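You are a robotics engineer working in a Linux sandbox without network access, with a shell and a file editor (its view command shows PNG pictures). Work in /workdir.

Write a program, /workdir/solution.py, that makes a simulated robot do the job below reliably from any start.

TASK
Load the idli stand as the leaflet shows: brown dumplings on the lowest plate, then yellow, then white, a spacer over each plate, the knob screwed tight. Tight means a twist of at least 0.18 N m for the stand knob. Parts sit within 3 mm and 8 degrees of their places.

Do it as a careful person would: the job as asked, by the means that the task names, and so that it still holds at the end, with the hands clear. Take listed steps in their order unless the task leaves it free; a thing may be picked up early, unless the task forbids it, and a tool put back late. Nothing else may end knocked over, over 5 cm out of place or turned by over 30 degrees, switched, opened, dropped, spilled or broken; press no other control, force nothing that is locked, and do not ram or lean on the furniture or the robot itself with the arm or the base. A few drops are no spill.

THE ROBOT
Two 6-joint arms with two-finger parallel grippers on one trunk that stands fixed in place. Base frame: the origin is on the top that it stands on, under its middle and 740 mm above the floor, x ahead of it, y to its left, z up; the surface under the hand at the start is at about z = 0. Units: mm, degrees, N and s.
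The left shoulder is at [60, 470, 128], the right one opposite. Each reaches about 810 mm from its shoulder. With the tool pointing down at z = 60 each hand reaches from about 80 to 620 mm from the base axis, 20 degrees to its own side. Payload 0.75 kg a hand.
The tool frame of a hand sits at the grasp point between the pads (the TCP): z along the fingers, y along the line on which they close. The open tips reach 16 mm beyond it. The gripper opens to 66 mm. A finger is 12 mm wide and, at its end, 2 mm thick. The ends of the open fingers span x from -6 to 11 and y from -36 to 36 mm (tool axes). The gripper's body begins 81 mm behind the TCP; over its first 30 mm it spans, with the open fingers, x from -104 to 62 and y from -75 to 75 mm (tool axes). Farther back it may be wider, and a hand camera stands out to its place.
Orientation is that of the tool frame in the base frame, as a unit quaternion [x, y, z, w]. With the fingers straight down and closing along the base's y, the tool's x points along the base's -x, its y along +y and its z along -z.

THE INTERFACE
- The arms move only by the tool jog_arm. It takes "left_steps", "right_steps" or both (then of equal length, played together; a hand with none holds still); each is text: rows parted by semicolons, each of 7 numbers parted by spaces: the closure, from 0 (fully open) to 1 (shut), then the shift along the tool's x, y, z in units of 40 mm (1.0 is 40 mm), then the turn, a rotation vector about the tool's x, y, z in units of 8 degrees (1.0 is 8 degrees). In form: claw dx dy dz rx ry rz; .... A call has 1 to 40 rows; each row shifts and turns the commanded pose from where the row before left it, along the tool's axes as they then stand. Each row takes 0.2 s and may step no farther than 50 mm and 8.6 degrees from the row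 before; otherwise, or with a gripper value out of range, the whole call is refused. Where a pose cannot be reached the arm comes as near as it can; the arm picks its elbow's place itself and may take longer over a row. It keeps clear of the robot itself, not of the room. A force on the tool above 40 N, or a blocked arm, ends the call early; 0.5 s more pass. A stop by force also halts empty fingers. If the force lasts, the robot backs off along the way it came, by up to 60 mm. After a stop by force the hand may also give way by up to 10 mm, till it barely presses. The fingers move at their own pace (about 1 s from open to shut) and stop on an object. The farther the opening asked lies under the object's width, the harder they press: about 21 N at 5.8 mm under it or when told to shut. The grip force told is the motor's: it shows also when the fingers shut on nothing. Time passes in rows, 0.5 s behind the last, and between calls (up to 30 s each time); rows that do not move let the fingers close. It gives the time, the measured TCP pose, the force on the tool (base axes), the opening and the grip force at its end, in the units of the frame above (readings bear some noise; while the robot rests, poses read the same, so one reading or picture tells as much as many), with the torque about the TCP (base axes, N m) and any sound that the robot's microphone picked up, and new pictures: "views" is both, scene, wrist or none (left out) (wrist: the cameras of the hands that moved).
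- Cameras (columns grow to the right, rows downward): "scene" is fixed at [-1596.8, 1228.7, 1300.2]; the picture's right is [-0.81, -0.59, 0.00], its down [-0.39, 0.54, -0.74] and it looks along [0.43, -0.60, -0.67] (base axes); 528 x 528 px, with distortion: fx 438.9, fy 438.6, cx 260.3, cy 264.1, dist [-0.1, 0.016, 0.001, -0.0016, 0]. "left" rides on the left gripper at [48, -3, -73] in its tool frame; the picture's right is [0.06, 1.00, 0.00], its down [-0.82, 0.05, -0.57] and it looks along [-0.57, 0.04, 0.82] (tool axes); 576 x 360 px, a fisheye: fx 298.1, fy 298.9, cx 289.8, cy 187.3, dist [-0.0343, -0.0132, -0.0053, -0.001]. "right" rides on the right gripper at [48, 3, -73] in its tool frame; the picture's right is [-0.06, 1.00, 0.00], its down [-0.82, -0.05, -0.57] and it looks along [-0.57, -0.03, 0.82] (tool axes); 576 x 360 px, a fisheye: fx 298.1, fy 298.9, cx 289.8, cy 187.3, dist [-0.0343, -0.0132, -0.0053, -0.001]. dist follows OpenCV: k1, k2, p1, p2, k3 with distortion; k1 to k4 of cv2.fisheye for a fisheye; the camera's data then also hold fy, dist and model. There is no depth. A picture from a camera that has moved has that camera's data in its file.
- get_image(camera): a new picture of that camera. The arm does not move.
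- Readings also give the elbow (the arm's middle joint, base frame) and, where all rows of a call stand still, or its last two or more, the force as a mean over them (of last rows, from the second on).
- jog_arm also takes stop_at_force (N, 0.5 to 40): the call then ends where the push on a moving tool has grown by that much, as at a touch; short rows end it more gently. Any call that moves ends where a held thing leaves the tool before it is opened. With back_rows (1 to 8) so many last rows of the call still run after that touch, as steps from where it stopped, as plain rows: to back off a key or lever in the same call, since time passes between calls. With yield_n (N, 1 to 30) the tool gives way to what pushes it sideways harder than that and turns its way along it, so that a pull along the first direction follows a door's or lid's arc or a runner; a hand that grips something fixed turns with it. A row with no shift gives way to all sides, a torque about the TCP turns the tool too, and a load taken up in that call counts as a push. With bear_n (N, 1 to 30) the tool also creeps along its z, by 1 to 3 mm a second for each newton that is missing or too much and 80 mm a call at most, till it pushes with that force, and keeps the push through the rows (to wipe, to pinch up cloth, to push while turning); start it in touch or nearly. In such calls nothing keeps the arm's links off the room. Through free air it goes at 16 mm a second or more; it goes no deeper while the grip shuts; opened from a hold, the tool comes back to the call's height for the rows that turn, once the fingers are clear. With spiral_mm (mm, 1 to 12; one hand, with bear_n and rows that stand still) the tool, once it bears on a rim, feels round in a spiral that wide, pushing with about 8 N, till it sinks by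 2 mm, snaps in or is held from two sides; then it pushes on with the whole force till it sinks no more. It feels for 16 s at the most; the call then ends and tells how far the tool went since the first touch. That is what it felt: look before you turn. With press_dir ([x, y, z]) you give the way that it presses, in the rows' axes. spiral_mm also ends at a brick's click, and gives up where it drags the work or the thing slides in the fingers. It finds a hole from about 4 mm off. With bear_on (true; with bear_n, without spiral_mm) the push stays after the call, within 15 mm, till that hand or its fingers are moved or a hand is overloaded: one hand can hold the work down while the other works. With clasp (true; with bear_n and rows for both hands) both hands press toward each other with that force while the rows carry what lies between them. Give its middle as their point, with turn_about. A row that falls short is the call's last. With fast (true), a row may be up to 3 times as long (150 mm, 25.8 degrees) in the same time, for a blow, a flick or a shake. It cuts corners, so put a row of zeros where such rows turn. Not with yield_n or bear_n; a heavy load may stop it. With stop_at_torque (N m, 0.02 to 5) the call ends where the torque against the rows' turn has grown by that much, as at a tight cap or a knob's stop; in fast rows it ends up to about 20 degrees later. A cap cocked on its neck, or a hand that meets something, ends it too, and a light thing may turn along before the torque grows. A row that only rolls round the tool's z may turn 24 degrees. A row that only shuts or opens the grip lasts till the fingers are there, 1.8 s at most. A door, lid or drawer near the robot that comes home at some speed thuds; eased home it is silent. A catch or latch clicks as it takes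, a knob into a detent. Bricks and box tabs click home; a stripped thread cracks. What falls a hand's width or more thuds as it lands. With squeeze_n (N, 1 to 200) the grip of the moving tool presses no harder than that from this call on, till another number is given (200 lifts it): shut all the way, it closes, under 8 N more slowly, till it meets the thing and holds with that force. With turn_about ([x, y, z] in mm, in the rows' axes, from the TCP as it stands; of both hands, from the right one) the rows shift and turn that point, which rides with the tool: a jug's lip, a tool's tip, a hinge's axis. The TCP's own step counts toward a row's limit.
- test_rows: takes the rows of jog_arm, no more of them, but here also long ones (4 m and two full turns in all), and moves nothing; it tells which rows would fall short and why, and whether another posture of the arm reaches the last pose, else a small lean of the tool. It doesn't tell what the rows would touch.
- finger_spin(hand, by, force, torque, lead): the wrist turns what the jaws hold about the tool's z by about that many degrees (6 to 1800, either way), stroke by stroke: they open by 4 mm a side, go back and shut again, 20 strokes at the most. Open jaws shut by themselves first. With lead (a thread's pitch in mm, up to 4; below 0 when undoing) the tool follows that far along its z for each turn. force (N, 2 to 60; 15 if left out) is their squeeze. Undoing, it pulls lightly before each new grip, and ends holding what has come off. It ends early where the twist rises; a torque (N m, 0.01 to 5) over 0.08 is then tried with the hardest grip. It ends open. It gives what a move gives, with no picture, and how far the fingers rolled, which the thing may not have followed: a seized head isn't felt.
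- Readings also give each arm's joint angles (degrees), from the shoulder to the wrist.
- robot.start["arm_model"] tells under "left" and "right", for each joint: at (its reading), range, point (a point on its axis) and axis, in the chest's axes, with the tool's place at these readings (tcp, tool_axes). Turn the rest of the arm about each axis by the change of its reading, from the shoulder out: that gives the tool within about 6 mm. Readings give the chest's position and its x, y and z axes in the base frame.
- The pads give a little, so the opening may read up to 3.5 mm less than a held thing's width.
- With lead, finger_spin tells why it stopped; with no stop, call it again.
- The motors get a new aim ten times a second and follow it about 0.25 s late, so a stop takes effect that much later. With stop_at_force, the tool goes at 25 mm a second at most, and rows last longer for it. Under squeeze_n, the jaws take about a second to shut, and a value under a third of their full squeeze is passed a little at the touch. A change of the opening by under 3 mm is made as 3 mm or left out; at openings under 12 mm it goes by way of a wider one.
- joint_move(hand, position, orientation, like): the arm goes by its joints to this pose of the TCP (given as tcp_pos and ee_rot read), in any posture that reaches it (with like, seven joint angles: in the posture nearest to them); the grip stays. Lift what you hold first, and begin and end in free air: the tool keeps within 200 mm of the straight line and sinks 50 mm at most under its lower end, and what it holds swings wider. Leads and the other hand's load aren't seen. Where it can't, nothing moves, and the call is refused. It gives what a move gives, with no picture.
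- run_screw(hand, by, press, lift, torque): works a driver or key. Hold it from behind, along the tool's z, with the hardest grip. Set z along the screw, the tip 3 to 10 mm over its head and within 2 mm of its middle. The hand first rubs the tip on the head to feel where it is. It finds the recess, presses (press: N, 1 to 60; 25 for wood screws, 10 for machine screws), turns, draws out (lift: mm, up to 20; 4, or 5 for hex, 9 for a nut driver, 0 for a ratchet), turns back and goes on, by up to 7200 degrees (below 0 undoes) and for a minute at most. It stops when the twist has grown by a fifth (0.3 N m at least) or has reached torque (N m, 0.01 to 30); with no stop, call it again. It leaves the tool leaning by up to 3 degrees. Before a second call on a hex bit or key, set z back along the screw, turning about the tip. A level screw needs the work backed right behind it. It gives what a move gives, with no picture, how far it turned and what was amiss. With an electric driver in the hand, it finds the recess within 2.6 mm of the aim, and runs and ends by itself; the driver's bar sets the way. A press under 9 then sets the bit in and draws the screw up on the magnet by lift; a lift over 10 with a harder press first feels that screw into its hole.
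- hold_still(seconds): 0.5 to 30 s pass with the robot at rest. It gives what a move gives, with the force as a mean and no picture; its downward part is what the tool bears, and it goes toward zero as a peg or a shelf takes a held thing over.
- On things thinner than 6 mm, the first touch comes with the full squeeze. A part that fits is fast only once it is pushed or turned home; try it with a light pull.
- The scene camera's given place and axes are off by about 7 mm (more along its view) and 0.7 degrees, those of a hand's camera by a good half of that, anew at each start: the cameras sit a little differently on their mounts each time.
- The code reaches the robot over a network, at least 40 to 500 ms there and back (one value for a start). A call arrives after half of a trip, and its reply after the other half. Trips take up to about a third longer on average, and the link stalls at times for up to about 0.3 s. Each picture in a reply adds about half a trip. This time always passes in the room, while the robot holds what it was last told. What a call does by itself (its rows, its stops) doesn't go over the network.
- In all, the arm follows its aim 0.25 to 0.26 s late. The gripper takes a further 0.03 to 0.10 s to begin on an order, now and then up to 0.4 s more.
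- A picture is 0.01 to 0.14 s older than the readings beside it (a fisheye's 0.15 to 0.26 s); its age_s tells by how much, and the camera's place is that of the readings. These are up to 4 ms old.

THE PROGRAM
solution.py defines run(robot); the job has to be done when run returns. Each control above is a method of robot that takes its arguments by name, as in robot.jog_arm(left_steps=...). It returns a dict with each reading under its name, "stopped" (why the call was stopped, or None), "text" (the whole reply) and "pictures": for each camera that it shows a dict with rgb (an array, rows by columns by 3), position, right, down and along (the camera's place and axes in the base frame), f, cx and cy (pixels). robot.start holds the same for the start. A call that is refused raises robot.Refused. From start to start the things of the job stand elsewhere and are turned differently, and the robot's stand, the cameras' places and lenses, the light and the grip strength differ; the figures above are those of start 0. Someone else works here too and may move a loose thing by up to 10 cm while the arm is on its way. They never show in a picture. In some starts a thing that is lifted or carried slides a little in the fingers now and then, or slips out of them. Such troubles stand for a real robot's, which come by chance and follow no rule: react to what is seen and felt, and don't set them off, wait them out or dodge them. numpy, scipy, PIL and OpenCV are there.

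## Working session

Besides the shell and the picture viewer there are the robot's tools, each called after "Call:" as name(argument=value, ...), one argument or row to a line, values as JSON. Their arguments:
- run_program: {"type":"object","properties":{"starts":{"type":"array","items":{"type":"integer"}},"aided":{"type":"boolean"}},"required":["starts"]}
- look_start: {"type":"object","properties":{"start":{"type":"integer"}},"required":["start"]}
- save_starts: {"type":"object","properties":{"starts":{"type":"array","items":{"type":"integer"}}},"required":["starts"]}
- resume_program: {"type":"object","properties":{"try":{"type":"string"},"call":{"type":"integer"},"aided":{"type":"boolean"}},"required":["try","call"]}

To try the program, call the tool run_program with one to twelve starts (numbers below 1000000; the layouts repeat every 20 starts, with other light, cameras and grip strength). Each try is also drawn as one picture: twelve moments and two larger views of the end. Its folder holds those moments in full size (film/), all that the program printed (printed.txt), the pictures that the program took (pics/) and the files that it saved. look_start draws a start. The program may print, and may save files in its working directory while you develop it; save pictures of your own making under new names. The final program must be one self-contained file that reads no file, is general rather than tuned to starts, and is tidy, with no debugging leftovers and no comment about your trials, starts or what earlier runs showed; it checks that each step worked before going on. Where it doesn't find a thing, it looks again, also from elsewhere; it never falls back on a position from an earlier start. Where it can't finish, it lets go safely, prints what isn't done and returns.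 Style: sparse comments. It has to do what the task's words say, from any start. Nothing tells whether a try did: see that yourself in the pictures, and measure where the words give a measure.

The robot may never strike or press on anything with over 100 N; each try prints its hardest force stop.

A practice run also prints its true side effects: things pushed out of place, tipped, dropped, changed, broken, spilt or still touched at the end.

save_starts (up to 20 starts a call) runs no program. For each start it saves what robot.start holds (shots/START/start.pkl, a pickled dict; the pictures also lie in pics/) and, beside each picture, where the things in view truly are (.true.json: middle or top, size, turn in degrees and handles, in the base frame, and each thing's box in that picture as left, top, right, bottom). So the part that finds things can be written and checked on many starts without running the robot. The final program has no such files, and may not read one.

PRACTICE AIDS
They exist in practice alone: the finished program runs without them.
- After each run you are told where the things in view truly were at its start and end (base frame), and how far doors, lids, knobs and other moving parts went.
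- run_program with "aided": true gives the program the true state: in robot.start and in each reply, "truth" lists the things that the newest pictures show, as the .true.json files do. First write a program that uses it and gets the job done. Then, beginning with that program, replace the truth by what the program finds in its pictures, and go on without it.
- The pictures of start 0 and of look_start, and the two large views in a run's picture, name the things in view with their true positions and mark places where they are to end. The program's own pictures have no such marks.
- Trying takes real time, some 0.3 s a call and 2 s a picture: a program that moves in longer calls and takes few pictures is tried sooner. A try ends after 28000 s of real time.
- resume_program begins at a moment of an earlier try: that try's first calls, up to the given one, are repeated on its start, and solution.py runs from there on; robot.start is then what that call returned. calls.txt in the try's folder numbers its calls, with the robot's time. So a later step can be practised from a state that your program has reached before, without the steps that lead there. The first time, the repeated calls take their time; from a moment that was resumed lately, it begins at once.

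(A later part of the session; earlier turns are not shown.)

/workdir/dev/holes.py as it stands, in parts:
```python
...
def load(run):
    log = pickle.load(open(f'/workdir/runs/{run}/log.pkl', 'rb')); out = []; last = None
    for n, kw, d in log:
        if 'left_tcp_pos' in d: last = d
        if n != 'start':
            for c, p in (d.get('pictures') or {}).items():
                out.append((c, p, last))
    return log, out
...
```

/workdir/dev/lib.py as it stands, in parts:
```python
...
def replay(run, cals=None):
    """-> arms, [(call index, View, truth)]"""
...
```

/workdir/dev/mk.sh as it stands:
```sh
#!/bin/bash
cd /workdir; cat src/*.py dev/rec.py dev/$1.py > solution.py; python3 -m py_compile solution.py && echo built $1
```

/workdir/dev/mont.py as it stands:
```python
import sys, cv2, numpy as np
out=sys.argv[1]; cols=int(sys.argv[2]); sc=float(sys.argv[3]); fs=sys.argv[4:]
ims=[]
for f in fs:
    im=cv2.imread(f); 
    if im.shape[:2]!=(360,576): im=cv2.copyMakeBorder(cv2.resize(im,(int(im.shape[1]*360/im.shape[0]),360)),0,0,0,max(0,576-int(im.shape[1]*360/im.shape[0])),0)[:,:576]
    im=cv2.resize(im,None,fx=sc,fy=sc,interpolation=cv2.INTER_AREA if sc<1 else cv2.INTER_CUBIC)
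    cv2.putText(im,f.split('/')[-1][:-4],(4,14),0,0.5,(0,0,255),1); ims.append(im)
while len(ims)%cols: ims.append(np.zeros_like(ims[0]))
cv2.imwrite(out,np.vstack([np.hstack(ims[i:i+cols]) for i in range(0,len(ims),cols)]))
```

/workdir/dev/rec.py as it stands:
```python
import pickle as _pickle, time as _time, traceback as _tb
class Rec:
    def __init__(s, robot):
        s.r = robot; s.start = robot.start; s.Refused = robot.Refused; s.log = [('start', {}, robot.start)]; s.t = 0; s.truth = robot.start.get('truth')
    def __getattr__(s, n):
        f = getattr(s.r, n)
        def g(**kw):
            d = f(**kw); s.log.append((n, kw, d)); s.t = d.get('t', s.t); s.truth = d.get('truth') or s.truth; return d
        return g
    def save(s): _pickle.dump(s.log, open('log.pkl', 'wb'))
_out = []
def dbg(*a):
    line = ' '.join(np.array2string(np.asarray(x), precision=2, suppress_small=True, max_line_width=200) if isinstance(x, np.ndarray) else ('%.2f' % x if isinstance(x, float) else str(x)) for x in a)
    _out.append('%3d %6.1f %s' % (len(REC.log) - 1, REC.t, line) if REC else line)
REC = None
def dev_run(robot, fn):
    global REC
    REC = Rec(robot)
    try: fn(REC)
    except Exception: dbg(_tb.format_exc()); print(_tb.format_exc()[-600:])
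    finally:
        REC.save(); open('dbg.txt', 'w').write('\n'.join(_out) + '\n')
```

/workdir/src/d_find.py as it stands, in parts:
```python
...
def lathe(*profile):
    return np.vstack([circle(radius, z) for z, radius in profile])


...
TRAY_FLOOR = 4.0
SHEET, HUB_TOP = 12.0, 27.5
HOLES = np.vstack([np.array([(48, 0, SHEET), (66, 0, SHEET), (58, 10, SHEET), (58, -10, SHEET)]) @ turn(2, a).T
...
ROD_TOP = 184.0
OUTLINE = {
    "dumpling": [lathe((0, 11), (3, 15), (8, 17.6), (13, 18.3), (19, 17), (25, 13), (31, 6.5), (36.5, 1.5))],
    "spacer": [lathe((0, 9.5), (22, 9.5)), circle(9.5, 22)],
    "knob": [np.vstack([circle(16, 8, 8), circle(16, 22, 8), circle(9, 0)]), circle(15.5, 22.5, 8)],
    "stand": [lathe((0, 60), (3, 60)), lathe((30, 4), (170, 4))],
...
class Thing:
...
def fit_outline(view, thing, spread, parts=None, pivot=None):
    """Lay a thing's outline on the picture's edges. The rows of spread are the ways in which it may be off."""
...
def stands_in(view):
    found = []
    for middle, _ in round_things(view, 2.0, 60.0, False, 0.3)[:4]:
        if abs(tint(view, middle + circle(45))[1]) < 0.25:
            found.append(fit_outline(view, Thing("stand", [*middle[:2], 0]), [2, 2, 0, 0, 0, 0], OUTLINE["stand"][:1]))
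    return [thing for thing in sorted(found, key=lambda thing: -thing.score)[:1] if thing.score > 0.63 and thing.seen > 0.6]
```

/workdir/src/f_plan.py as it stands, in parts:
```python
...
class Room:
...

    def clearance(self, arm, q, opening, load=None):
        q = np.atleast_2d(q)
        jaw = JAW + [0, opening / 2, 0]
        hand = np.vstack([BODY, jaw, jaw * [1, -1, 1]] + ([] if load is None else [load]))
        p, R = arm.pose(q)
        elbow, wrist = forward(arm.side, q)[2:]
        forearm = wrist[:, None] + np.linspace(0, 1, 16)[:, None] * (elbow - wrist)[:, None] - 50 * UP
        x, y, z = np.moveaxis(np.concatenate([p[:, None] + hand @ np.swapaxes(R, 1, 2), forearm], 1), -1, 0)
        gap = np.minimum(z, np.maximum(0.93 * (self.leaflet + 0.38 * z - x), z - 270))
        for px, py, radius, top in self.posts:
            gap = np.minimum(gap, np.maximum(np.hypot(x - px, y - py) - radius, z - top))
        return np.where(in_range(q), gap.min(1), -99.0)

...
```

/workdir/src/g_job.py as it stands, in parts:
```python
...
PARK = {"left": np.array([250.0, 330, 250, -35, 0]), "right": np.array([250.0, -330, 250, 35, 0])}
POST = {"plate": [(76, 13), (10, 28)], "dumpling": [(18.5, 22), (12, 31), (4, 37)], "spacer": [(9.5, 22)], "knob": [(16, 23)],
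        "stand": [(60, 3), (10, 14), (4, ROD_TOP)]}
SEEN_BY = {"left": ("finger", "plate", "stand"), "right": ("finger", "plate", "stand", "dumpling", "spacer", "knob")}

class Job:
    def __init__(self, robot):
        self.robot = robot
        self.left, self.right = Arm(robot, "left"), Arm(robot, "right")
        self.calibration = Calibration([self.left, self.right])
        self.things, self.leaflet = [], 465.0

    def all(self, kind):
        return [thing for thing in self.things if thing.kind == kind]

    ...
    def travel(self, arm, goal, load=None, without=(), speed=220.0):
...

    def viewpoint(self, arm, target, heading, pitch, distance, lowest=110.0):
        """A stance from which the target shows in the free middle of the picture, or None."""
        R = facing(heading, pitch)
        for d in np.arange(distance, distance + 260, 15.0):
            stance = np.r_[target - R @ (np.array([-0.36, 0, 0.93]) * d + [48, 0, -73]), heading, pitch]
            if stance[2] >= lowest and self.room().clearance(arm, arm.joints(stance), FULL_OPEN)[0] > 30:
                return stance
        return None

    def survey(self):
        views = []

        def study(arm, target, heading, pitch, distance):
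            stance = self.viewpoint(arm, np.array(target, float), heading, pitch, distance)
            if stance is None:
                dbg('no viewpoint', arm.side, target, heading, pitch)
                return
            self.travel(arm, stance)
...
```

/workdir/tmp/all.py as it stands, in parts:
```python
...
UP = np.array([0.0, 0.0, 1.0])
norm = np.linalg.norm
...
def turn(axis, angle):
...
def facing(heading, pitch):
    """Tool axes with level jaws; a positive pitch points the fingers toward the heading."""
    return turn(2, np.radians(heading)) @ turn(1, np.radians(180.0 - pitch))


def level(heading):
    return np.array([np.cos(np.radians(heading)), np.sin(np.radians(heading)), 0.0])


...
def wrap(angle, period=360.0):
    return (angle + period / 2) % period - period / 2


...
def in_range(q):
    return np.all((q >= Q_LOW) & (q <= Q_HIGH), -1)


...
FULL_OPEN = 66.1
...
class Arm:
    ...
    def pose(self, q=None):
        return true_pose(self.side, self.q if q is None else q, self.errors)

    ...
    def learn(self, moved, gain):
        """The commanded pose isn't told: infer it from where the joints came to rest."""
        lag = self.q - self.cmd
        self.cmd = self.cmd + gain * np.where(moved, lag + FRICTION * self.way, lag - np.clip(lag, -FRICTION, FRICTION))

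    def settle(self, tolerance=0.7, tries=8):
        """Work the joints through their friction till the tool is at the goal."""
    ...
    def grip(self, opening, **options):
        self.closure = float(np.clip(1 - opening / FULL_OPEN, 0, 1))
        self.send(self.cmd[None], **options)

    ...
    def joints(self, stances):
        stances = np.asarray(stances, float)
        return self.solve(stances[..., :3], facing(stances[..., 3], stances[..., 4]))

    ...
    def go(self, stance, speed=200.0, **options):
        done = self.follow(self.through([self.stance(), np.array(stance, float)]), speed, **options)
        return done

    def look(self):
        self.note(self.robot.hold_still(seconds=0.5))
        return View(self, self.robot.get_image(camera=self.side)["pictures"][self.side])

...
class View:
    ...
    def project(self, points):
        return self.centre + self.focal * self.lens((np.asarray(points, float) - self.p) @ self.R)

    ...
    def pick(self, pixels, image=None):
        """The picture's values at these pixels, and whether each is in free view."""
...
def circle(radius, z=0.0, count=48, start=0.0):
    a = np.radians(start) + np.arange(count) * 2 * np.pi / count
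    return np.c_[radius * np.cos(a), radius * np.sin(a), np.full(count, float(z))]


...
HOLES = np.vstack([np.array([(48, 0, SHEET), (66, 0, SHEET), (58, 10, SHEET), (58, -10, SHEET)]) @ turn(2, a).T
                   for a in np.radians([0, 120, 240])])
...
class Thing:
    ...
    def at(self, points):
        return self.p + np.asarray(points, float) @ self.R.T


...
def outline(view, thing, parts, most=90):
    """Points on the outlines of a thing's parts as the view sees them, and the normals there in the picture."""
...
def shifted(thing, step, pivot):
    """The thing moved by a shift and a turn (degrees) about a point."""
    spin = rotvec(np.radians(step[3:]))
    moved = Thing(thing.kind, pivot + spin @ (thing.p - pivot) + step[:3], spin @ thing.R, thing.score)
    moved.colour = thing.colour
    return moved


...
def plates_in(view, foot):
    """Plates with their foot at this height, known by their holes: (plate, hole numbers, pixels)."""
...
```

```bash
cd /workdir && grep -v route runs/009_start0/dbg.txt | cut -c1-200
```

```text
 51   80.7 plate [393.63 245.24   4.  ] -120.16
 51   80.7 plate [251.48 163.47   4.  ] 119.85
 51   80.7 stand [300.06 -38.67   0.  ] 0.00
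 51   80.7 spacer [ 418.09 -178.3     4.  ] 0.00
 51   80.7 spacer [ 418.85 -233.81    4.  ] 0.00
 51   80.7 spacer [ 419.65 -288.61    4.  ] 0.00
 51   80.7 dumpling [ 350.56 -271.68    4.  ] 0.00
 51   80.7 dumpling [ 213.77 -348.87    4.  ] 0.00
 51   80.7 dumpling [ 351.78 -346.26    4.  ] 0.00
 51   80.7 dumpling [ 282.63 -347.35    4.  ] 0.00
 51   80.7 knob [ 420.8  -353.71    4.  ] 0.00
 51   80.7 dumpling [ 211.8  -198.75    4.  ] 0.00
 51   80.7 dumpling [ 212.91 -273.77    4.  ] 0.00
 51   80.7 dumpling [ 281.81 -272.98    4.  ] 0.00
 51   80.7 dumpling [ 349.49 -196.77    4.  ] 0.00
 51   80.7 plate [251.91 327.52   4.  ] -120.14
 58   94.1 rod p [299.02 -40.99 138.95] err [ 0.28  0.04 -0.14] F [2.3 4.2 0.1] w 7.50 None
 62   98.8 lifted p [298.22 -43.61 139.48] err [-0.52 -2.58 -9.61] F [ 1.3  0.9 -5.2] w 7.50 None
 64  100.1 [([297.0, -42.0, 93.0], -98.0, 0), ([420.0, -353.0, 16.0], -89.0, 0)]
 72  111.3 [([198.0, -49.0, 92.0], -98.0, 0), ([420.0, -353.0, 16.0], -89.0, 0)]
 76  117.5 stand [200.21 -49.36   0.  ] 0.90 [([198.0, -49.0, 92.0], -98.0, 0)]
 80  123.1 seen [251.62 164.06   4.  ] -120.13 8
 84  128.4 at p [250.83 165.57  36.71] err [ 0.28 -0.44  0.62] F [ 3.5 -2.8 -3.1] w 44.90 None
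 87  131.3 shut p [250.23 166.5   36.5 ] err [-0.32  0.49  0.41] F [ 1.6 -1.4  0. ] w 17.10 None
 89  132.6 inhand [15.82  0.24 28.59]
 90  134.9 up p [249.91 168.33  74.35] err [-0.64  2.33 -1.75] F [ 0.  -0.4 -3.5] w 17.10 None
 92  136.2 [([248.0, 165.0, 56.0], -92.0, 0), ([249.0, 327.0, 18.0], -90.0, 0), ([391.0, 245.0, 18.0], -90.0, 0)]
 94  140.9 over p [197.95 -45.37 218.21] err [-0.86  0.84 -6.29] F [-0.2  5.5 -3.6] w 17.10 None
101  147.8 over p [198.86 -46.32 224.03] err [ 0.05 -0.11 -0.46] F [ 0.2 -2.5 -3. ] w 17.10 None
103  149.0 [([198.0, -48.0, 205.0], -91.0, 0), ([249.0, 327.0, 18.0], -90.0, 0), ([391.0, 245.0, 18.0], -90.0, 0)] [([198.0, -49.0, 92.0], -98.0, 0), ([420.0, -353.0, 16.0], -89.0, 0)]
104  150.8 down 6 p [198.83 -45.62 217.63] err [ 0.02  0.59 -0.87] F [ 0.5 -2.3  0.7] w 17.10 None
105  152.1 down 10 p [198.97 -45.83 215.83] err [0.16 0.38 1.34] F [-0.5 -0.7  0.6] w 17.10 None
106  153.5 down 14 p [198.76 -46.14 212.24] err [-0.05  0.07  1.74] F [ 1.1 -2.3  0.9] w 17.10 None
107  154.9 down 18 p [198.67 -46.33 209.12] err [-0.14 -0.12  2.62] F [ 0.2 -1.8  2. ] w 17.10 None
108  156.3 down 24 p [198.88 -46.23 204.7 ] err [ 0.07 -0.02  4.21] F [ 0.3 -0.6  0.3] w 17.10 None
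109  157.6 down 34 p [199.03 -47.25 193.47] err [ 0.22 -1.04  2.98] F [-0.7 -0.3  1.2] w 17.10 None
110  159.3 down 54 p [199.1  -46.36 174.51] err [ 0.29 -0.15  4.02] F [ 1.  -0.8  2.1] w 17.10 None
111  161.1 down 84 p [199.03 -47.07 144.39] err [ 0.22 -0.86  3.9 ] F [0.1 0.1 0.6] w 17.10 None
112  162.9 down 114 p [199.7  -47.32 114.02] err [ 0.88 -1.11  3.52] F [ 0.  -0.1  1.3] w 17.10 None
113  164.7 down 144 p [199.56 -46.99  84.07] err [ 0.75 -0.78  3.57] F [0.5 0.8 1.9] w 17.10 None
114  166.3 down 159 p [199.29 -47.56  68.96] err [ 0.48 -1.35  3.47] F [-0.2  1.1  2.5] w 17.10 None
115  167.6 down 165 p [199.02 -47.46  62.23] err [ 0.21 -1.25  2.74] F [0.2 0.7 1.9] w 17.10 None
116  169.0 down 171 p [199.26 -47.75  56.2 ] err [ 0.45 -1.54  2.7 ] F [-0.2  0.6  1.1] w 17.10 None
117  170.4 down 175 p [199.   -47.34  53.89] err [ 0.19 -1.13  4.39] F [ 0.5 -1.1  3.2] w 17.10 None
119  171.7 [([198.0, -50.0, 35.0], -92.0, 1), ([249.0, 327.0, 18.0], -90.0, 0), ([391.0, 245.0, 18.0], -90.0, 0)] [([198.0, -50.0, 92.0], -98.0, 0), ([420.0, -353.0, 16.0], -89.0, 0)]
122  175.2 [([198.0, -50.0, 34.0], -92.0, 0), ([249.0, 327.0, 18.0], -90.0, 0), ([391.0, 245.0, 18.0], -90.0, 0)] [([198.0, -50.0, 92.0], -98.0, 0), ([420.0, -353.0, 16.0], -89.0, 0)]
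122  175.2 Traceback (most recent call last):
  File "solution.py", line 842, in dev_run
    try: fn(REC)
         ~~^^^^^
  File "solution.py", line 878, in exp
    s=L.stance(); L.go(s+np.r_[-80*level(H),70,0,0]); L.look()
                       ~^~~~~~~~~~~~~~~~~~~~~~~~~~~
ValueError: operands could not be broadcast together with shapes (5,) (6,) 
```

```bash
cd /workdir
python3 dev/mont.py tmp/m.png 3 1 $(ls runs/009_start0/pics/*_left.png | tail -8) $(ls runs/009_start0/pics/*_right.png | tail -1)
```

```text
(no output)
```

View /workdir/tmp/m.png

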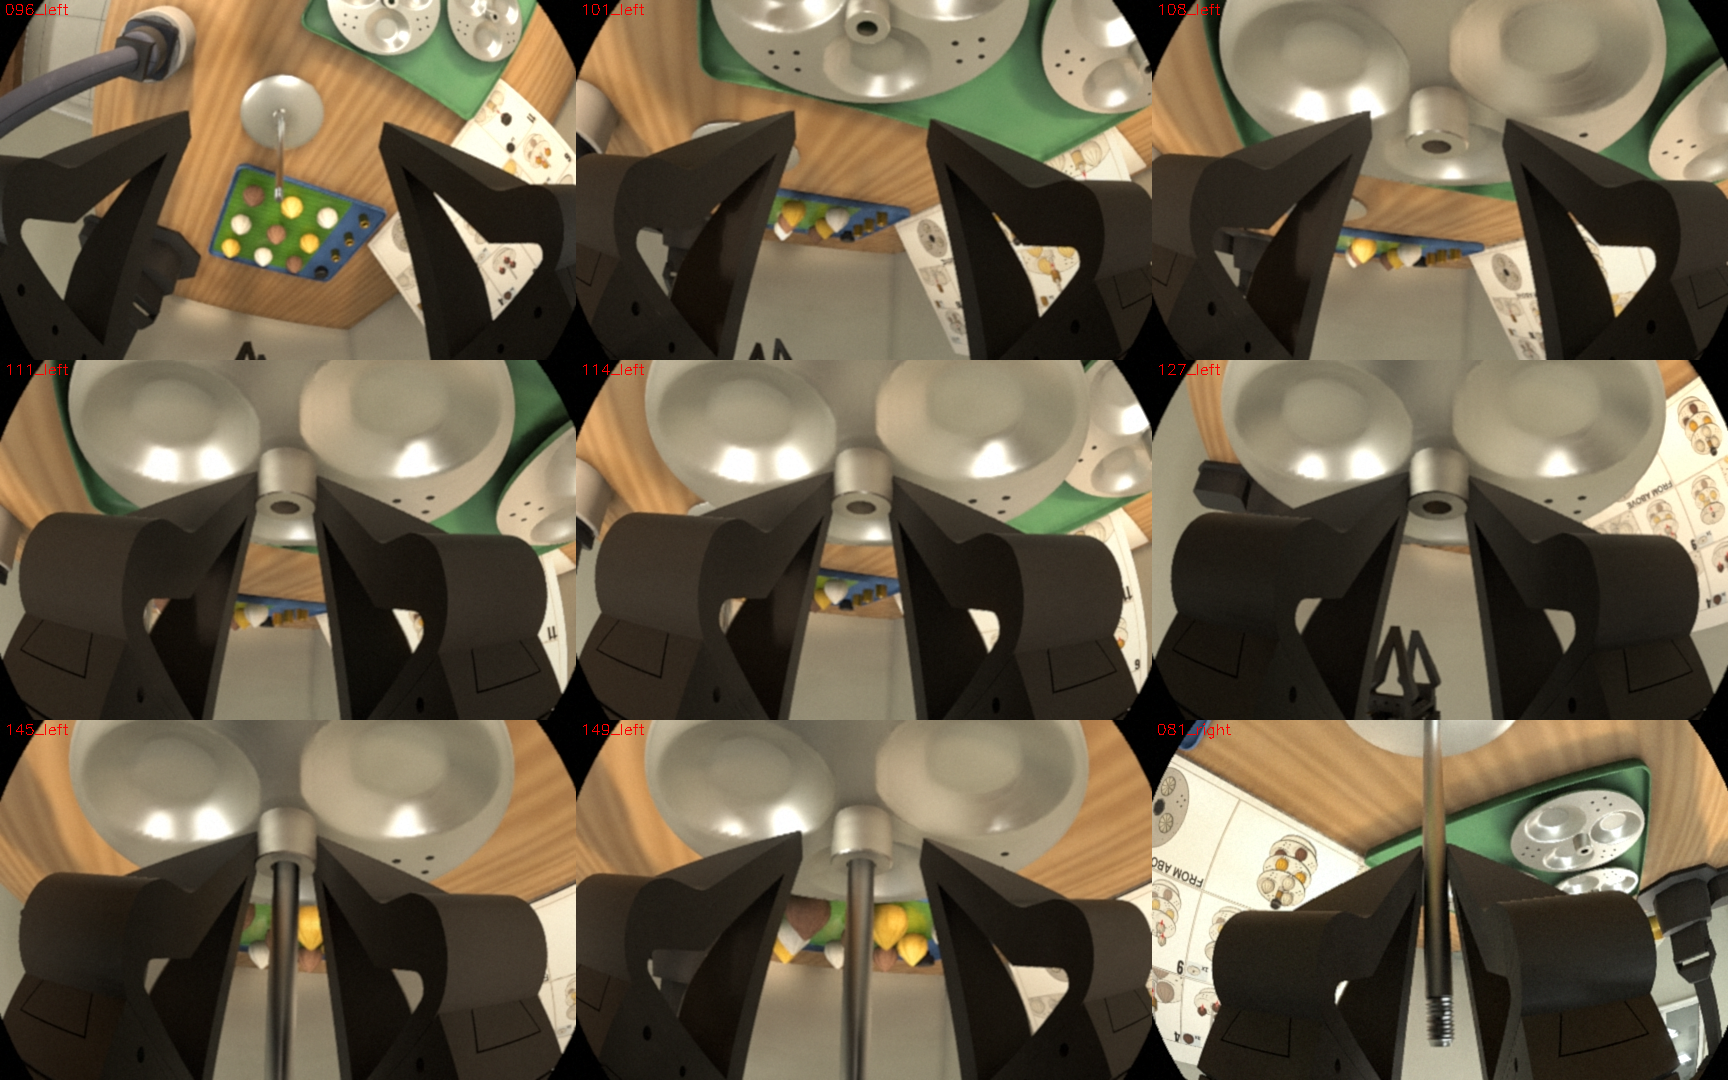

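```bash
cd /workdir && cat > dev/t13.py <<'EOF'
from lib import *
log=pickle.load(open('/workdir/runs/009_start0/log.pkl','rb'))
arms,vs,log=replay('009_start0',log[0][2]['errors'])
items=[]
for v in vs:
    if v.arm.side=='left':
        for p,n,u in plates_in(v,4.):
            if len(n)>=8 and norm(v.p-p.p)<260:
                f=lambda x:(v.project(shifted(p,x,p.p+12*UP).at(HOLES[n]))-u).ravel()
                x=least_squares(lambda x:np.r_[f(x)/.2,x/[9,9,2,.3,.3,9]],np.zeros(6)).x; items.append((v,shifted(p,x,p.p+12*UP)))
print(len(items))
def sc(parts,items=items):
    out=[]
    for v,p in items:
        P,n=outline(v,p,parts); t,seen=v.pick(v.project(P),v.fine_edges)
        a=t[:,0]*(n[:,0]**2-n[:,1]**2)+t[:,1]*2*n[:,0]*n[:,1]; out+=list(np.minimum(np.sqrt(np.maximum(a,0)),.15)[seen])
    return np.mean(out)
def scan(name,f,*ranges):
    G=np.stack(np.meshgrid(*ranges),-1).reshape(-1,len(ranges)); s=np.array([sc(f(*g)) for g in G]); k=np.argsort(-s)[:3]; print(name,G[k].tolist(),s[k].round(3),np.median(s).round(3))
ar=np.arange
scan('hub',lambda r,z:[circle(r,z)],ar(8,11.1,.25),ar(26,30,.5))
scan('bore',lambda r,z:[circle(r,z)],ar(3.5,6.1,.25),ar(26,30,.5))
scan('rim',lambda r,z:[circle(r,z,96)],ar(73,78,.25),ar(9,15,.5))
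W=lambda c,r,z:[circle(r,z)+c*level(a) for a in (60,180,300)]
scan('well',lambda c,r:W(c,r,12),ar(38,47,.5),ar(26,34,.5))
scan('bottom',lambda c,r,z:W(c,r,z),ar(40,46,1.),ar(11,18,1.),ar(0,4,1.))
EOF
cd dev; python3 t13.py
```

```text
7
hub [[9.0, 28.0], [9.25, 28.0], [9.0, 28.5]] [0.04 0.04 0.04] 0.028
bore [[4.25, 28.0], [4.0, 28.0], [4.5, 27.5]] [0.15 0.15 0.15] 0.13
rim [[76.0, 12.0], [76.25, 11.5], [76.25, 12.0]] [0.15 0.15 0.15] 0.106
well [[40.5, 30.0], [41.0, 30.0], [41.0, 30.5]] [0.05 0.05 0.05] 0.029
bottom [[41.0, 15.0, 3.0], [41.0, 16.0, 3.0], [42.0, 16.0, 3.0]] [0.04 0.04 0.04] 0.021
```

```bash
cd /workdir && python3 - <<'EOF'
s=open('src/d_find.py').read()
s=s.replace('SHEET, HUB_TOP = 12.0, 27.5','SHEET, HUB_TOP = 12.0, 28.0\nWELLS = circle(41, 2, 3, 60)')
s=s.replace('''OUTLINE = {
''','''OUTLINE = {
    "plate": [lathe((SHEET, 9), (HUB_TOP, 9)), circle(9, HUB_TOP), circle(4.4, HUB_TOP), circle(76, SHEET, 96),
              *(circle(30, SHEET) + well * [1, 1, 0] for well in WELLS)],
''')
open('src/d_find.py','w').write(s)
s=open('src/g_job.py').read()
s=s.replace('''class Job:''','''PAD = np.array([2.7, 0.0, 9.0])
# Height of the pads above a thing's foot, opening on the way in, widths that mean it is held, squeeze.
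GRIP = {"plate": (23, 42, (14, 21), 200), "dumpling": (15, 56, (29, 40), 4), "spacer": (15, 40, (15, 22), 200),
        "knob": (16, 50, (25, 35), 200), "stand": (130, 44, (4, 11), 200)}
HEADINGS = np.arange(-220.0, 221.0, 10.0)
RAISE = np.array([0, 0, 1.0, 0, 0])


def ahead(stance, distance):
    """The stance moved along the fingers."""
    stance = np.array(stance, float)
    stance[..., :3] += distance * facing(stance[..., 3], stance[..., 4])[..., 2]
    return stance


def grasp_at(kind, p, heading, pitch):
    heading, pitch = np.broadcast_arrays(np.asarray(heading, float), np.asarray(pitch, float))
    return np.concatenate([p + GRIP[kind][0] * UP - facing(heading, pitch) @ PAD, heading[..., None], pitch[..., None]], -1)


class Hold:
    """How a thing sits in the fingers."""

    def __init__(self, arm, thing):
        self.arm, self.kind = arm, thing.kind
        self.note(thing)

    def note(self, thing):
        p, R = self.arm.pose()
        self.p, self.R = R.T @ (thing.p - p), R.T @ thing.R

    def thing(self):
        p, R = self.arm.pose()
        return Thing(self.kind, p + R @ self.p, R @ self.R)

    @property
    def load(self):
        return self.p + np.vstack([circle(radius, z, 14) for radius, top in POST[self.kind] for z in (0, top)]) @ self.R.T

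    def stance(self, p, heading):
        """The stance in which the thing stands upright at p."""
        pitch = np.degrees(np.arctan2(-self.R[0, 2], -self.R[2, 2]))
        return np.r_[p - facing(heading, pitch) @ self.p, heading, pitch]

    def measure(self, slide=2.0, tip=2.0):
        view = self.arm.look()
        x, y, z = view.tool_R.T
        none = np.zeros(3)
        spread = [np.r_[slide * x, none], np.r_[0.7 * y, none], np.r_[slide * z, none], np.r_[none, tip * y]]
        if self.kind in ("plate", "knob"):
            spread.append(np.r_[none, 2.0 * self.thing().R[:, 2]])
        return fit_outline(view, self.thing(), spread, pivot=view.tool_p + view.tool_R @ PAD)


class Job:''')
open('src/g_job.py','w').write(s)
EOF
cat > dev/x2.py <<'EOF'
def tr(name,near=None):
    T=[t for t in REC.truth or [] if name in t['name'] and (name!='stand' or 'knob' not in t['name'])]
    if near is not None: T=[t for t in T if norm(np.array(t['centre'])-near)<45]
    return [(t['centre'],t['yaw'],t['tilt']) for t in T]
def st(a,tag=''):
    p,R=a.pose(); g,_=a.pose(a.goal); dbg(tag,'p',p,'err',p-g,'F',np.array(a.reply[a.side+'_ft_force']),'w',a.width,a.reply[a.side+'_grasp_force'],a.reply['stopped'])
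FIND={'plate':lambda v,z:[p[0] for p in plates_in(v,z)],'dumpling':dumplings_in,'spacer':spacers_in,'knob':knobs_in}
def meas(h,tag):
    t=h.measure(); p0,R0=h.p,h.R; h.note(t); dbg(tag,'inhand d',h.p-p0,'rot',np.degrees(Rotation.from_matrix(h.R@R0.T).as_rotvec()),'sc',t.score,t.seen,t.p,tr(h.kind,t.p+14*UP))
def pick(J,a,thing,H,P):
    k=thing.kind; g=grasp_at(k,thing.p,H,P); a.grip(GRIP[k][1],squeeze_n=200)
    J.travel(a,ahead(g,-65)); v=a.look(); t=min(FIND[k](v,4.),key=lambda t:norm(t.p-thing.p)); dbg(k,'seen',t.p-thing.p,t.score); thing.p,thing.R=t.p,t.R
    g=grasp_at(k,thing.p,H,P); a.go(g,90); a.settle(1.0); st(a,'at')
    a.grip(0,squeeze_n=GRIP[k][3]); st(a,'shut'); h=Hold(a,thing); meas(h,'shut')
    a.go(g+45*RAISE,90); st(a,'up'); a.learn(np.abs(a.way)>0.9,0.7); meas(h,'up'); J.things.remove(thing); return h
def thread(J,h,H,foot,axis,offs=((0,0),)):
    a=h.arm; top=h.stance(axis+(ROD_TOP+8)*UP,H); J.travel(a,top+6*RAISE,h.load); meas(h,'over'); 
    for o in offs:
        top=h.stance(axis+(ROD_TOP+5)*UP+[*o,0],H); a.go(top,60); a.settle(0.6); st(a,'try %s'%(o,))
        a.go(top-22*RAISE,30); st(a,'  in'); meas(h,'  in')
        if a.pose()[0][2]-top[2]<-13 and o==offs[-1]: break
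        a.go(top+3*RAISE,50)
    a.go(h.stance(axis+(foot-2)*UP,H),110); st(a,'seat'); a.grip(GRIP[h.kind][1]); 
    s=a.stance(); a.go(ahead(s,-65),100); t=h.thing(); t.p=axis+foot*UP; t.R=turn(2,np.radians(t.yaw)); J.things.append(t); a.look(); dbg(tr(h.kind,t.p),tr('stand')); return t
def exp(robot):
    J=Job(robot); J.survey(); L,R=J.left,J.right
    REC.log[0][2]['errors']={'left':J.left.errors,'right':J.right.errors}
    stand=J.all('stand')[0]
    J.travel(L,J.viewpoint(L,stand.p,-70,0,290)); s=stands_in(L.look())[0]; dbg('stand',s.p-stand.p,s.score); stand.p=s.p
    plate=min(J.all('plate'),key=lambda t:norm(t.p-stand.p))
    h=pick(J,L,plate,-70,33); plate=thread(J,h,-70,20,stand.p,((0,2.5),(2.5,0),(0,1.5),(0,0)))
    J.travel(L,PARK['left'])
    J.travel(R,J.viewpoint(R,stand.p,65,0,290)); v=R.look(); P=plates_in(v,20.); dbg([(p.p-stand.p,p.yaw,p.score) for p,_,_ in P])
    if P: plate.p,plate.R=P[0][0].p,P[0][0].R
    for w,(Hp,H,P),off in ((180,(30,130,-20),0),(300,(30,100,33),3),(60,(30,100,-15),0)):
        d=max(J.all('dumpling'),key=lambda t:t.p[1]); h=pick(J,R,d,Hp,P)
        well=min(plate.at(WELLS),key=lambda p:norm(p-plate.p-41*level(w)))+[off,0,0]
        J.travel(R,h.stance(well+30*UP,H),h.load); meas(h,'over'); R.go(h.stance(well+1*UP,H),60); st(R,'in well'); R.settle(); st(R,'in well'); meas(h,'in well')
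        R.grip(48); R.go(R.stance()+45*RAISE,100); v=R.look(); J.things.append(Thing('dumpling',well)); t=fit_outline(v,J.things[-1],[2,2,0,0,0,0]); dbg('left at',t.p-well,t.score,well-plate.p,tr('dumpling',well),tr('plate',plate.p))
    sp=J.all('spacer')[0]; h=pick(J,R,sp,20,28); thread(J,h,65,48,plate.p*[1,1,0],((0,3.5),(3.5,0),(0,2),(0,0)))
    kn=J.all('knob')[0]; h=pick(J,R,kn,-30,0); axis=plate.p*[1,1,0]
    J.travel(R,h.stance(axis+(ROD_TOP+12)*UP,65),h.load); meas(h,'over'); top=h.stance(axis+(ROD_TOP+3)*UP,65); R.go(top,50); R.settle(0.6)
    for dz in (5,9,13): R.go(top-dz*RAISE,30); st(R,'knob %d'%dz)
    meas(h,'on')
    for i in range(4):
        r=robot.finger_spin(hand='right',by=720,force=15,torque=0.2,lead=1.25); R.note(r); dbg(r['text'][:400]); st(R,'spin'); R.look(); dbg(tr('knob'),tr('stand'))
def run(robot): dev_run(robot, exp)
EOF
dev/mk.sh x2
```

```text
built x2
```

Call:
run_program(
  starts=[7],
  aided=true,
)

```text
start 7: the program ran to its end; ended at 77 s after 51 calls; force stops 0; side effects: none; picture: runs/010_start7/film.png
truly, at the start (base frame, mm): idli stand middle [308.0, -72.0, 92.0], turned -87.0 degrees; idli plate middle [249.0, 113.0, 18.0], turned -90.0 degrees; brown dumpling middle [216.0, -250.0, 23.0], turned -90.0 degrees; brown dumpling middle [285.0, -324.0, 23.0], turned -90.0 degrees; brown dumpling middle [355.0, -399.0, 23.0], turned -90.0 degrees; idli plate middle [249.0, 277.0, 18.0], turned -90.0 degrees; yellow dumpling middle [285.0, -249.0, 23.0], turned -90.0 degrees; yellow dumpling middle [354.0, -324.0, 23.0], turned -90.0 degrees; yellow dumpling middle [217.0, -400.0, 23.0], turned -90.0 degrees; idli plate middle [391.0, 195.0, 18.0], turned -90.0 degrees; brass spacer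 middle [423.0, -341.0, 15.0], turned -90.0 degrees; white dumpling middle [354.0, -249.0, 23.0], turned -90.0 degrees; white dumpling middle [216.0, -325.0, 23.0], turned -90.0 degrees; white dumpling middle [286.0, -399.0, 23.0], turned -90.0 degrees; stand knob middle [424.0, -406.0, 16.0], turned -90.0 degrees; blue tray middle [318.0, -324.0, 7.0], turned -90.0 degrees
truly, at the end (base frame, mm): idli stand middle [308.0, -72.0, 92.0], turned -87.0 degrees; idli plate middle [249.0, 113.0, 18.0], turned -90.0 degrees; brown dumpling middle [216.0, -250.0, 23.0], turned -90.0 degrees; brown dumpling middle [285.0, -324.0, 23.0], turned -90.0 degrees; idli plate middle [249.0, 277.0, 18.0], turned -90.0 degrees; yellow dumpling middle [285.0, -249.0, 23.0], turned -90.0 degrees; yellow dumpling middle [354.0, -324.0, 23.0], turned -90.0 degrees; yellow dumpling middle [217.0, -400.0, 23.0], turned -90.0 degrees; idli plate middle [391.0, 195.0, 18.0], turned -90.0 degrees; white dumpling middle [216.0, -325.0, 23.0], turned -90.0 degrees; white dumpling middle [286.0, -399.0, 23.0], turned -90.0 degrees; green tray middle [320.0, 195.0, 7.0], turned -90.0 degrees; leaflet middle [571.0, -85.0, 133.0], turned -90.0 degrees; blue tray middle [318.0, -324.0, 7.0], turned -90.0 degrees; yellow tray middle [155.0, 690.0, 18.0], turned -90.0 degrees
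^^^^^^^^^^^^^^^^^^^^^^^^^^^^^^^^^^^^
  File "solution.py", line 826, in travel
    route = self.room(without).route(arm, arm.stance(), np.array(goal, float), arm.width, load)
  File "solution.py", line 721, in route
    ends = self.clearance(arm, arm.joints([start, goal]), opening, load)
                               ~~~~~~~~~~^^^^^^^^^^^^^^^
  File "solution.py", line 206, in joints
    stances = np.asarray(stances, float)
ValueError: setting an array element with a sequence. The requested array has an inhomogeneous shape after 1 dimensions. The detected shape was (2,) + inhomogeneous part.
```

```bash
cd /workdir && grep -v route runs/010_start7/dbg.txt | cut -c1-220 | sed 's/  */ /g'
```

```text
 51 76.2 Traceback (most recent call last):
 File "solution.py", line 899, in dev_run
 try: fn(REC)
 ~~^^^^^
 File "solution.py", line 931, in exp
 J.travel(L,J.viewpoint(L,stand.p,-70,0,290)); s=stands_in(L.look())[0]; dbg('stand',s.p-stand.p,s.score); stand.p=s.p
 ~~~~~~~~^^^^^^^^^^^^^^^^^^^^^^^^^^^^^^^^^^^^
 File "solution.py", line 826, in travel
 ends = self.clearance(arm, arm.joints([start, goal]), opening, load)
 ~~~~~~~~~~^^^^^^^^^^^^^^^
 File "solution.py", line 206, in joints
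 stances = np.asarray(stances, float)
ValueError: setting an array element with a sequence. The requested array has an inhomogeneous shape after 1 dimensions. The detected shape was (2,) + inhomogeneous part.
```

```bash
cd /workdir && python3 - <<'EOF'
s=open('src/g_job.py').read()
i=s.index('    def viewpoint('); j=s.index('    def survey(')
s=s[:i]+'''    def viewpoint(self, arm, target, heading, pitch, distance):
        """The free stance nearest to the wish from which the target shows in the open part of the picture."""
        grid = np.stack(np.meshgrid([0, -15, 15, -35, 35], [0, 6, -6, 12, 20, 30, 40], [0, 25, 50, 90, 140, -30], [0, 7, 14, -7]), -1).reshape(-1, 4)
        grid = grid[np.argsort(np.abs(grid) @ [1 / 15, 1 / 6, 1 / 25, 1 / 8])]
        headings, pitches, distances, slants = (grid + [heading, pitch, distance, 21]).T
        offsets = distances[:, None] * turn(1, np.radians(-slants))[..., 2] + [48, 0, -73]
        stances = np.c_[target - np.einsum("nij,nj->ni", facing(headings, pitches), offsets), headings, pitches]
        room = self.room()
        for stance in stances[in_range(arm.joints(stances)) & (stances[:, 2] > target[2] + 75)]:
            if room.clearance(arm, arm.joints(stance), FULL_OPEN)[0] > 22:
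                return stance
        return None

'''+s[j:]
open('src/g_job.py','w').write(s)
EOF
dev/mk.sh x2
```

```text
built x2
```

Call:
run_program(
  starts=[7],
  aided=true,
)

```text
start 7: the program ran to its end; ended at 88 s after 59 calls; force stops 0; side effects: none; picture: runs/011_start7/film.png
truly, at the start (base frame, mm): idli stand middle [308.0, -72.0, 92.0], turned -87.0 degrees; idli plate middle [249.0, 113.0, 18.0], turned -90.0 degrees; brown dumpling middle [216.0, -250.0, 23.0], turned -90.0 degrees; brown dumpling middle [285.0, -324.0, 23.0], turned -90.0 degrees; brown dumpling middle [355.0, -399.0, 23.0], turned -90.0 degrees; idli plate middle [249.0, 277.0, 18.0], turned -90.0 degrees; yellow dumpling middle [285.0, -249.0, 23.0], turned -90.0 degrees; yellow dumpling middle [354.0, -324.0, 23.0], turned -90.0 degrees; yellow dumpling middle [217.0, -400.0, 23.0], turned -90.0 degrees; idli plate middle [391.0, 195.0, 18.0], turned -90.0 degrees; brass spacer middle [423.0, -341.0, 15.0], turned -90.0 degrees; white dumpling middle [354.0, -249.0, 23.0], turned -90.0 degrees; white dumpling middle [216.0, -325.0, 23.0], turned -90.0 degrees; white dumpling middle [286.0, -399.0, 23.0], turned -90.0 degrees; stand knob middle [424.0, -406.0, 16.0], turned -90.0 degrees; blue tray middle [318.0, -324.0, 7.0], turned -90.0 degrees
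truly, at the end (base frame, mm): idli stand middle [308.0, -72.0, 92.0], turned -87.0 degrees; idli plate middle [249.0, 113.0, 18.0], turned -90.0 degrees; brass spacer middle [422.0, -231.0, 15.0], turned -90.0 degrees; brown dumpling middle [216.0, -250.0, 23.0], turned -90.0 degrees; brown dumpling middle [285.0, -324.0, 23.0], turned -90.0 degrees; idli plate middle [249.0, 277.0, 18.0], turned -90.0 degrees; yellow dumpling middle [285.0, -249.0, 23.0], turned -90.0 degrees; yellow dumpling middle [354.0, -324.0, 23.0], turned -90.0 degrees; yellow dumpling middle [217.0, -400.0, 23.0], turned -90.0 degrees; idli plate middle [391.0, 195.0, 18.0], turned -90.0 degrees; white dumpling middle [354.0, -249.0, 23.0], turned -90.0 degrees; white dumpling middle [216.0, -325.0, 23.0], turned -90.0 degrees; white dumpling middle [286.0, -399.0, 23.0], turned -90.0 degrees; green tray middle [320.0, 195.0, 7.0], turned -90.0 degrees; leaflet middle [571.0, -85.0, 133.0], turned -90.0 degrees; blue tray middle [318.0, -324.0, 7.0], turned -90.0 degrees
^^^^^
  File "solution.py", line 149, in send
    self.note(self.robot.jog_arm(**{self.side + "_steps": rows}, **options))
              ~~~~~~~~~~~~~~~~~~^^^^^^^^^^^^^^^^^^^^^^^^^^^^^^^^^^^^^^^^^^^
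  File "solution.py", line 892, in g
    d = f(**kw); s.log.append((n, kw, d)); s.t = d.get('t', s.t); s.truth = d.get('truth') or s.truth; return d
           ~~~~~~~~~~~~^^
Refused: row 1 steps farther than a row can; nothing moved
```

```bash
cd /workdir && grep -v route runs/011_start7/dbg.txt | cut -c1-220 | sed 's/  */ /g'
```

```text
 54 83.5 stand [ 0.1 -1.8 0. ] 0.92
 58 87.2 plate seen [-0.03 0. 0. ] 9
 58 87.2 Traceback (most recent call last):
 File "solution.py", line 903, in dev_run
 try: fn(REC)
 ~~^^^^^
 File "solution.py", line 937, in exp
 h=pick(J,L,plate,-70,33); plate=thread(J,h,-70,20,stand.p,((0,2.5),(2.5,0),(0,1.5),(0,0)))
 File "solution.py", line 919, in pick
 g=grasp_at(k,thing.p,H,P); a.go(g,90); a.settle(1.0); st(a,'at')
 ~~~~^^^^^^
 File "solution.py", line 215, in go
 done = self.follow(self.through([self.stance(), np.array(stance, float)]), speed, **options)
 File "solution.py", line 173, in follow
 return self.send(self.aim(points, ways), **options)
 ~~~~~~~~~^^^^^^^^^^^^^^^^^^^^^^^^^^^^^^^^^^^
 File "solution.py", line 149, in send
 self.note(self.robot.jog_arm(**{self.side + "_steps": rows}, **options))
 ~~~~~~~~~~~~~~~~~~^^^^^^^^^^^^^^^^^^^^^^^^^^^^^^^^^^^^^^^^^^^
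 File "solution.py", line 892, in g
 d = f(**kw); s.log.append((n, kw, d)); s.t = d.get('t', s.t); s.truth = d.get('truth') or s.truth; return d
 ~~~~~~~~~~~~^^
Refused: row 1 steps farther than a row can; nothing moved
```

```bash
cd /workdir && python3 - <<'EOF'
s=open('src/g_job.py').read()
s=s.replace('''HEADINGS = np.arange''','''PITCHES = {"plate": [33, 38, 28, 42], "dumpling": [0, -8, 8, -15, 15, -21, 22, -27, 29, 36], "spacer": [28, 33, 38],
           "knob": [0], "stand": [35, 42, 28]}
HEADINGS = np.arange''')
s=s.replace('''    def survey(self):''','''    def merits(self, arm, kind, p, without, rise):
        """How well each pitch and heading suits a grip on a thing at p that is also to be raised."""
        grasps = grasp_at(kind, p, HEADINGS, np.array(PITCHES[kind])[:, None]).reshape(-1, 5)
        if rise > 60:
            grasps[:, 2] = np.maximum(grasps[:, 2], ROD_TOP - 100)
        stances = [grasps, ahead(grasps, -APPROACH), grasps + (p[2] + rise + GRIP[kind][0] + 9 - grasps[:, 2:3]) * RAISE]
        q = arm.joints(np.array(stances))
        fit = in_range(q).all(0) & (np.abs(np.diff(q, axis=0)) < 1.3).all((0, 2)) & (np.abs(grasps[:, 3] - np.degrees(q[0, :, 0])) < 175)
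        room = self.room(without)
        room.posts = room.posts[(norm(room.posts[:, :2] - p[:2], axis=1) < 260) & (room.posts[:, 3] > p[2] + 11)]
        merit = np.full(len(grasps), -np.inf)
        if fit.any():
            gap = np.min([room.clearance(arm, angles[fit], GRIP[kind][1] - 6, floor=-10) for angles in q], 0)
            degrees = np.degrees(q[:, fit])
            strain = (np.maximum(30 - degrees[..., 4], 0) / 5 + np.maximum(28 - degrees[..., 2], 0) / 5
                      + np.abs(degrees[..., 3]) / 40 + np.abs(degrees[..., 5]) / 90).max(0)
            merit[fit] = np.where(gap > 6, np.minimum(gap, 16) - strain, -np.inf)
        return merit.reshape(-1, len(HEADINGS)) - 0.25 * np.arange(len(PITCHES[kind]))[:, None]

    def choose(self, arm, thing, target, rise, without=()):
        """Headings for taking a thing and for setting it at the target, and the pitch for both; or None."""
        take = self.merits(arm, thing.kind, thing.p, [thing, *without], 45)
        put = self.merits(arm, thing.kind, target.p, [thing, *without], rise)
        total = take[:, :, None] + put[:, None, :]
        twist = HEADINGS - HEADINGS[:, None]
        if thing.kind in ("plate", "stand"):
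            total[:, np.abs(wrap(twist + thing.yaw - target.yaw, 120 if thing.kind == "plate" else 720)) > 5.01] = -np.inf
        k, i, j = np.unravel_index((total - np.abs(twist) / 120).argmax(), total.shape)
        dbg('choose', arm.side, thing.kind, take[k, i], put[k, j], HEADINGS[i], HEADINGS[j], PITCHES[thing.kind][k])
        return (HEADINGS[i], HEADINGS[j], PITCHES[thing.kind][k]) if np.isfinite(total[k, i, j]) else None

    def survey(self):''')
s=s.replace('RAISE = np','APPROACH = 65.0\nRAISE = np')
s=s.replace('"plate": [(76, 13), (10, 28)]','"plate": [(76, 12), (9, 28)]').replace('(60, 3), (10, 14), (4, ROD_TOP)','(60, 3), (10, 20), (4, ROD_TOP)')
open('src/g_job.py','w').write(s)
s=open('src/f_plan.py').read()
s=s.replace('def clearance(self, arm, q, opening, load=None):','def clearance(self, arm, q, opening, load=None, floor=0.0):').replace('gap = np.minimum(z, np','gap = np.minimum(z - floor, np')
open('src/f_plan.py','w').write(s)
s=open('dev/x2.py').read()
s=s.replace("h=pick(J,L,plate,-70,33); plate=thread(J,h,-70,","Hp,H,P=J.choose(L,plate,Thing('plate',stand.p+20*UP),178); h=pick(J,L,plate,Hp,P); plate=thread(J,h,H,")
s=s.replace("for w,(Hp,H,P),off in ((180,(30,130,-20),0),(300,(30,100,33),3),(60,(30,100,-15),0)):","for w,off in ((60,0),(180,0),(300,3)):")
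s=s.replace("; h=pick(J,R,d,Hp,P)\n","\n").replace("+[off,0,0]\n","+[off,0,0]\n        Hp,H,P=J.choose(R,d,Thing('dumpling',well),35); h=pick(J,R,d,Hp,P)\n")
s=s.replace("h=pick(J,R,sp,20,28); thread(J,h,65,","Hp,H,P=J.choose(R,sp,Thing('spacer',plate.p+28*UP),150); h=pick(J,R,sp,Hp,P); thread(J,h,H,")
s=s.replace("h=pick(J,R,kn,-30,0); axis","Hp,H,P=J.choose(R,kn,Thing('knob',stand.p+175*UP),20); h=pick(J,R,kn,Hp,0); axis").replace("*UP,65)","*UP,H)")
s=s.replace("a.go(h.stance(axis+(foot-2)*UP,H),110)","s=h.stance(axis+(foot-2)*UP,H); s[2]=max(s[2],56); a.go(s,110)")
open('dev/x2.py','w').write(s)
EOF
dev/mk.sh x2
```

```text
built x2
```

Call:
run_program(
  starts=[7],
  aided=true,
)

```text
start 7: the program ran to its end; ended at 85 s after 56 calls; force stops 0; side effects: none; picture: runs/012_start7/film.png
truly, at the start (base frame, mm): idli stand middle [308.0, -72.0, 92.0], turned -87.0 degrees; idli plate middle [249.0, 113.0, 18.0], turned -90.0 degrees; brown dumpling middle [216.0, -250.0, 23.0], turned -90.0 degrees; brown dumpling middle [285.0, -324.0, 23.0], turned -90.0 degrees; brown dumpling middle [355.0, -399.0, 23.0], turned -90.0 degrees; idli plate middle [249.0, 277.0, 18.0], turned -90.0 degrees; yellow dumpling middle [285.0, -249.0, 23.0], turned -90.0 degrees; yellow dumpling middle [354.0, -324.0, 23.0], turned -90.0 degrees; yellow dumpling middle [217.0, -400.0, 23.0], turned -90.0 degrees; idli plate middle [391.0, 195.0, 18.0], turned -90.0 degrees; brass spacer middle [423.0, -341.0, 15.0], turned -90.0 degrees; white dumpling middle [354.0, -249.0, 23.0], turned -90.0 degrees; white dumpling middle [216.0, -325.0, 23.0], turned -90.0 degrees; white dumpling middle [286.0, -399.0, 23.0], turned -90.0 degrees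; stand knob middle [424.0, -406.0, 16.0], turned -90.0 degrees; blue tray middle [318.0, -324.0, 7.0], turned -90.0 degrees
truly, at the end (base frame, mm): idli stand middle [308.0, -72.0, 92.0], turned -87.0 degrees; idli plate middle [249.0, 113.0, 18.0], turned -90.0 degrees; brass spacer middle [422.0, -231.0, 15.0], turned -90.0 degrees; brown dumpling middle [216.0, -250.0, 23.0], turned -90.0 degrees; brown dumpling middle [285.0, -324.0, 23.0], turned -90.0 degrees; brown dumpling middle [355.0, -399.0, 23.0], turned -90.0 degrees; idli plate middle [249.0, 277.0, 18.0], turned -90.0 degrees; yellow dumpling middle [285.0, -249.0, 23.0], turned -90.0 degrees; yellow dumpling middle [354.0, -324.0, 23.0], turned -90.0 degrees; yellow dumpling middle [217.0, -400.0, 23.0], turned -90.0 degrees; idli plate middle [391.0, 195.0, 18.0], turned -90.0 degrees; white dumpling middle [354.0, -249.0, 23.0], turned -90.0 degrees; white dumpling middle [216.0, -325.0, 23.0], turned -90.0 degrees; white dumpling middle [286.0, -399.0, 23.0], turned -90.0 degrees; green tray middle [320.0, 195.0, 7.0], turned -90.0 degrees; leaflet middle [571.0, -85.0, 133.0], turned -90.0 degrees
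^^^^^
  File "solution.py", line 149, in send
    self.note(self.robot.jog_arm(**{self.side + "_steps": rows}, **options))
              ~~~~~~~~~~~~~~~~~~^^^^^^^^^^^^^^^^^^^^^^^^^^^^^^^^^^^^^^^^^^^
  File "solution.py", line 926, in g
    d = f(**kw); s.log.append((n, kw, d)); s.t = d.get('t', s.t); s.truth = d.get('truth') or s.truth; return d
           ~~~~~~~~~~~~^^
Refused: row 1 steps farther than a row can; nothing moved
```

```bash
cd /workdir && grep -v route runs/012_start7/dbg.txt | cut -c1-220 | sed 's/  */ /g;s/\.0,/,/g;s/\.0\]/]/g'
```

```text
 54 83.5 stand [ 0.13 -2.02 0. ] 0.91
 54 83.5 choose left plate 13.88 13.84 -190.00 -70.00 33
 55 85.1 Traceback (most recent call last):
 File "solution.py", line 937, in dev_run
 try: fn(REC)
 ~~^^^^^
 File "solution.py", line 971, in exp
 Hp,H,P=J.choose(L,plate,Thing('plate',stand.p+20*UP),178); h=pick(J,L,plate,Hp,P); plate=thread(J,h,H,20,stand.p,((0,2.5),(2.5,0),(0,1.5),(0,0)))
 ~~~~^^^^^^^^^^^^^^^^
 File "solution.py", line 952, in pick
 J.travel(a,ahead(g,-65)); v=a.look(); t=min(FIND[k](v,4.),key=lambda t:norm(t.p-thing.p)); dbg(k,'seen',t.p-thing.p,t.score); thing.p,thing.R=t.p,t.R
 ~~~~~~~~^^^^^^^^^^^^^^^^
 File "solution.py", line 833, in travel
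 ~~~~~~~~~~^^^^^^^^^^^^^^^^^^^^^^^^^^^
 File "solution.py", line 173, in follow
 return self.send(self.aim(points, ways), **options)
 ~~~~~~~~~^^^^^^^^^^^^^^^^^^^^^^^^^^^^^^^^^^^
 File "solution.py", line 149, in send
 self.note(self.robot.jog_arm(**{self.side + "_steps": rows}, **options))
 ~~~~~~~~~~~~~~~~~~^^^^^^^^^^^^^^^^^^^^^^^^^^^^^^^^^^^^^^^^^^^
 File "solution.py", line 926, in g
 d = f(**kw); s.log.append((n, kw, d)); s.t = d.get('t', s.t); s.truth = d.get('truth') or s.truth; return d
 ~~~~~~~~~~~~^^
Refused: row 1 steps farther than a row can; nothing moved
```

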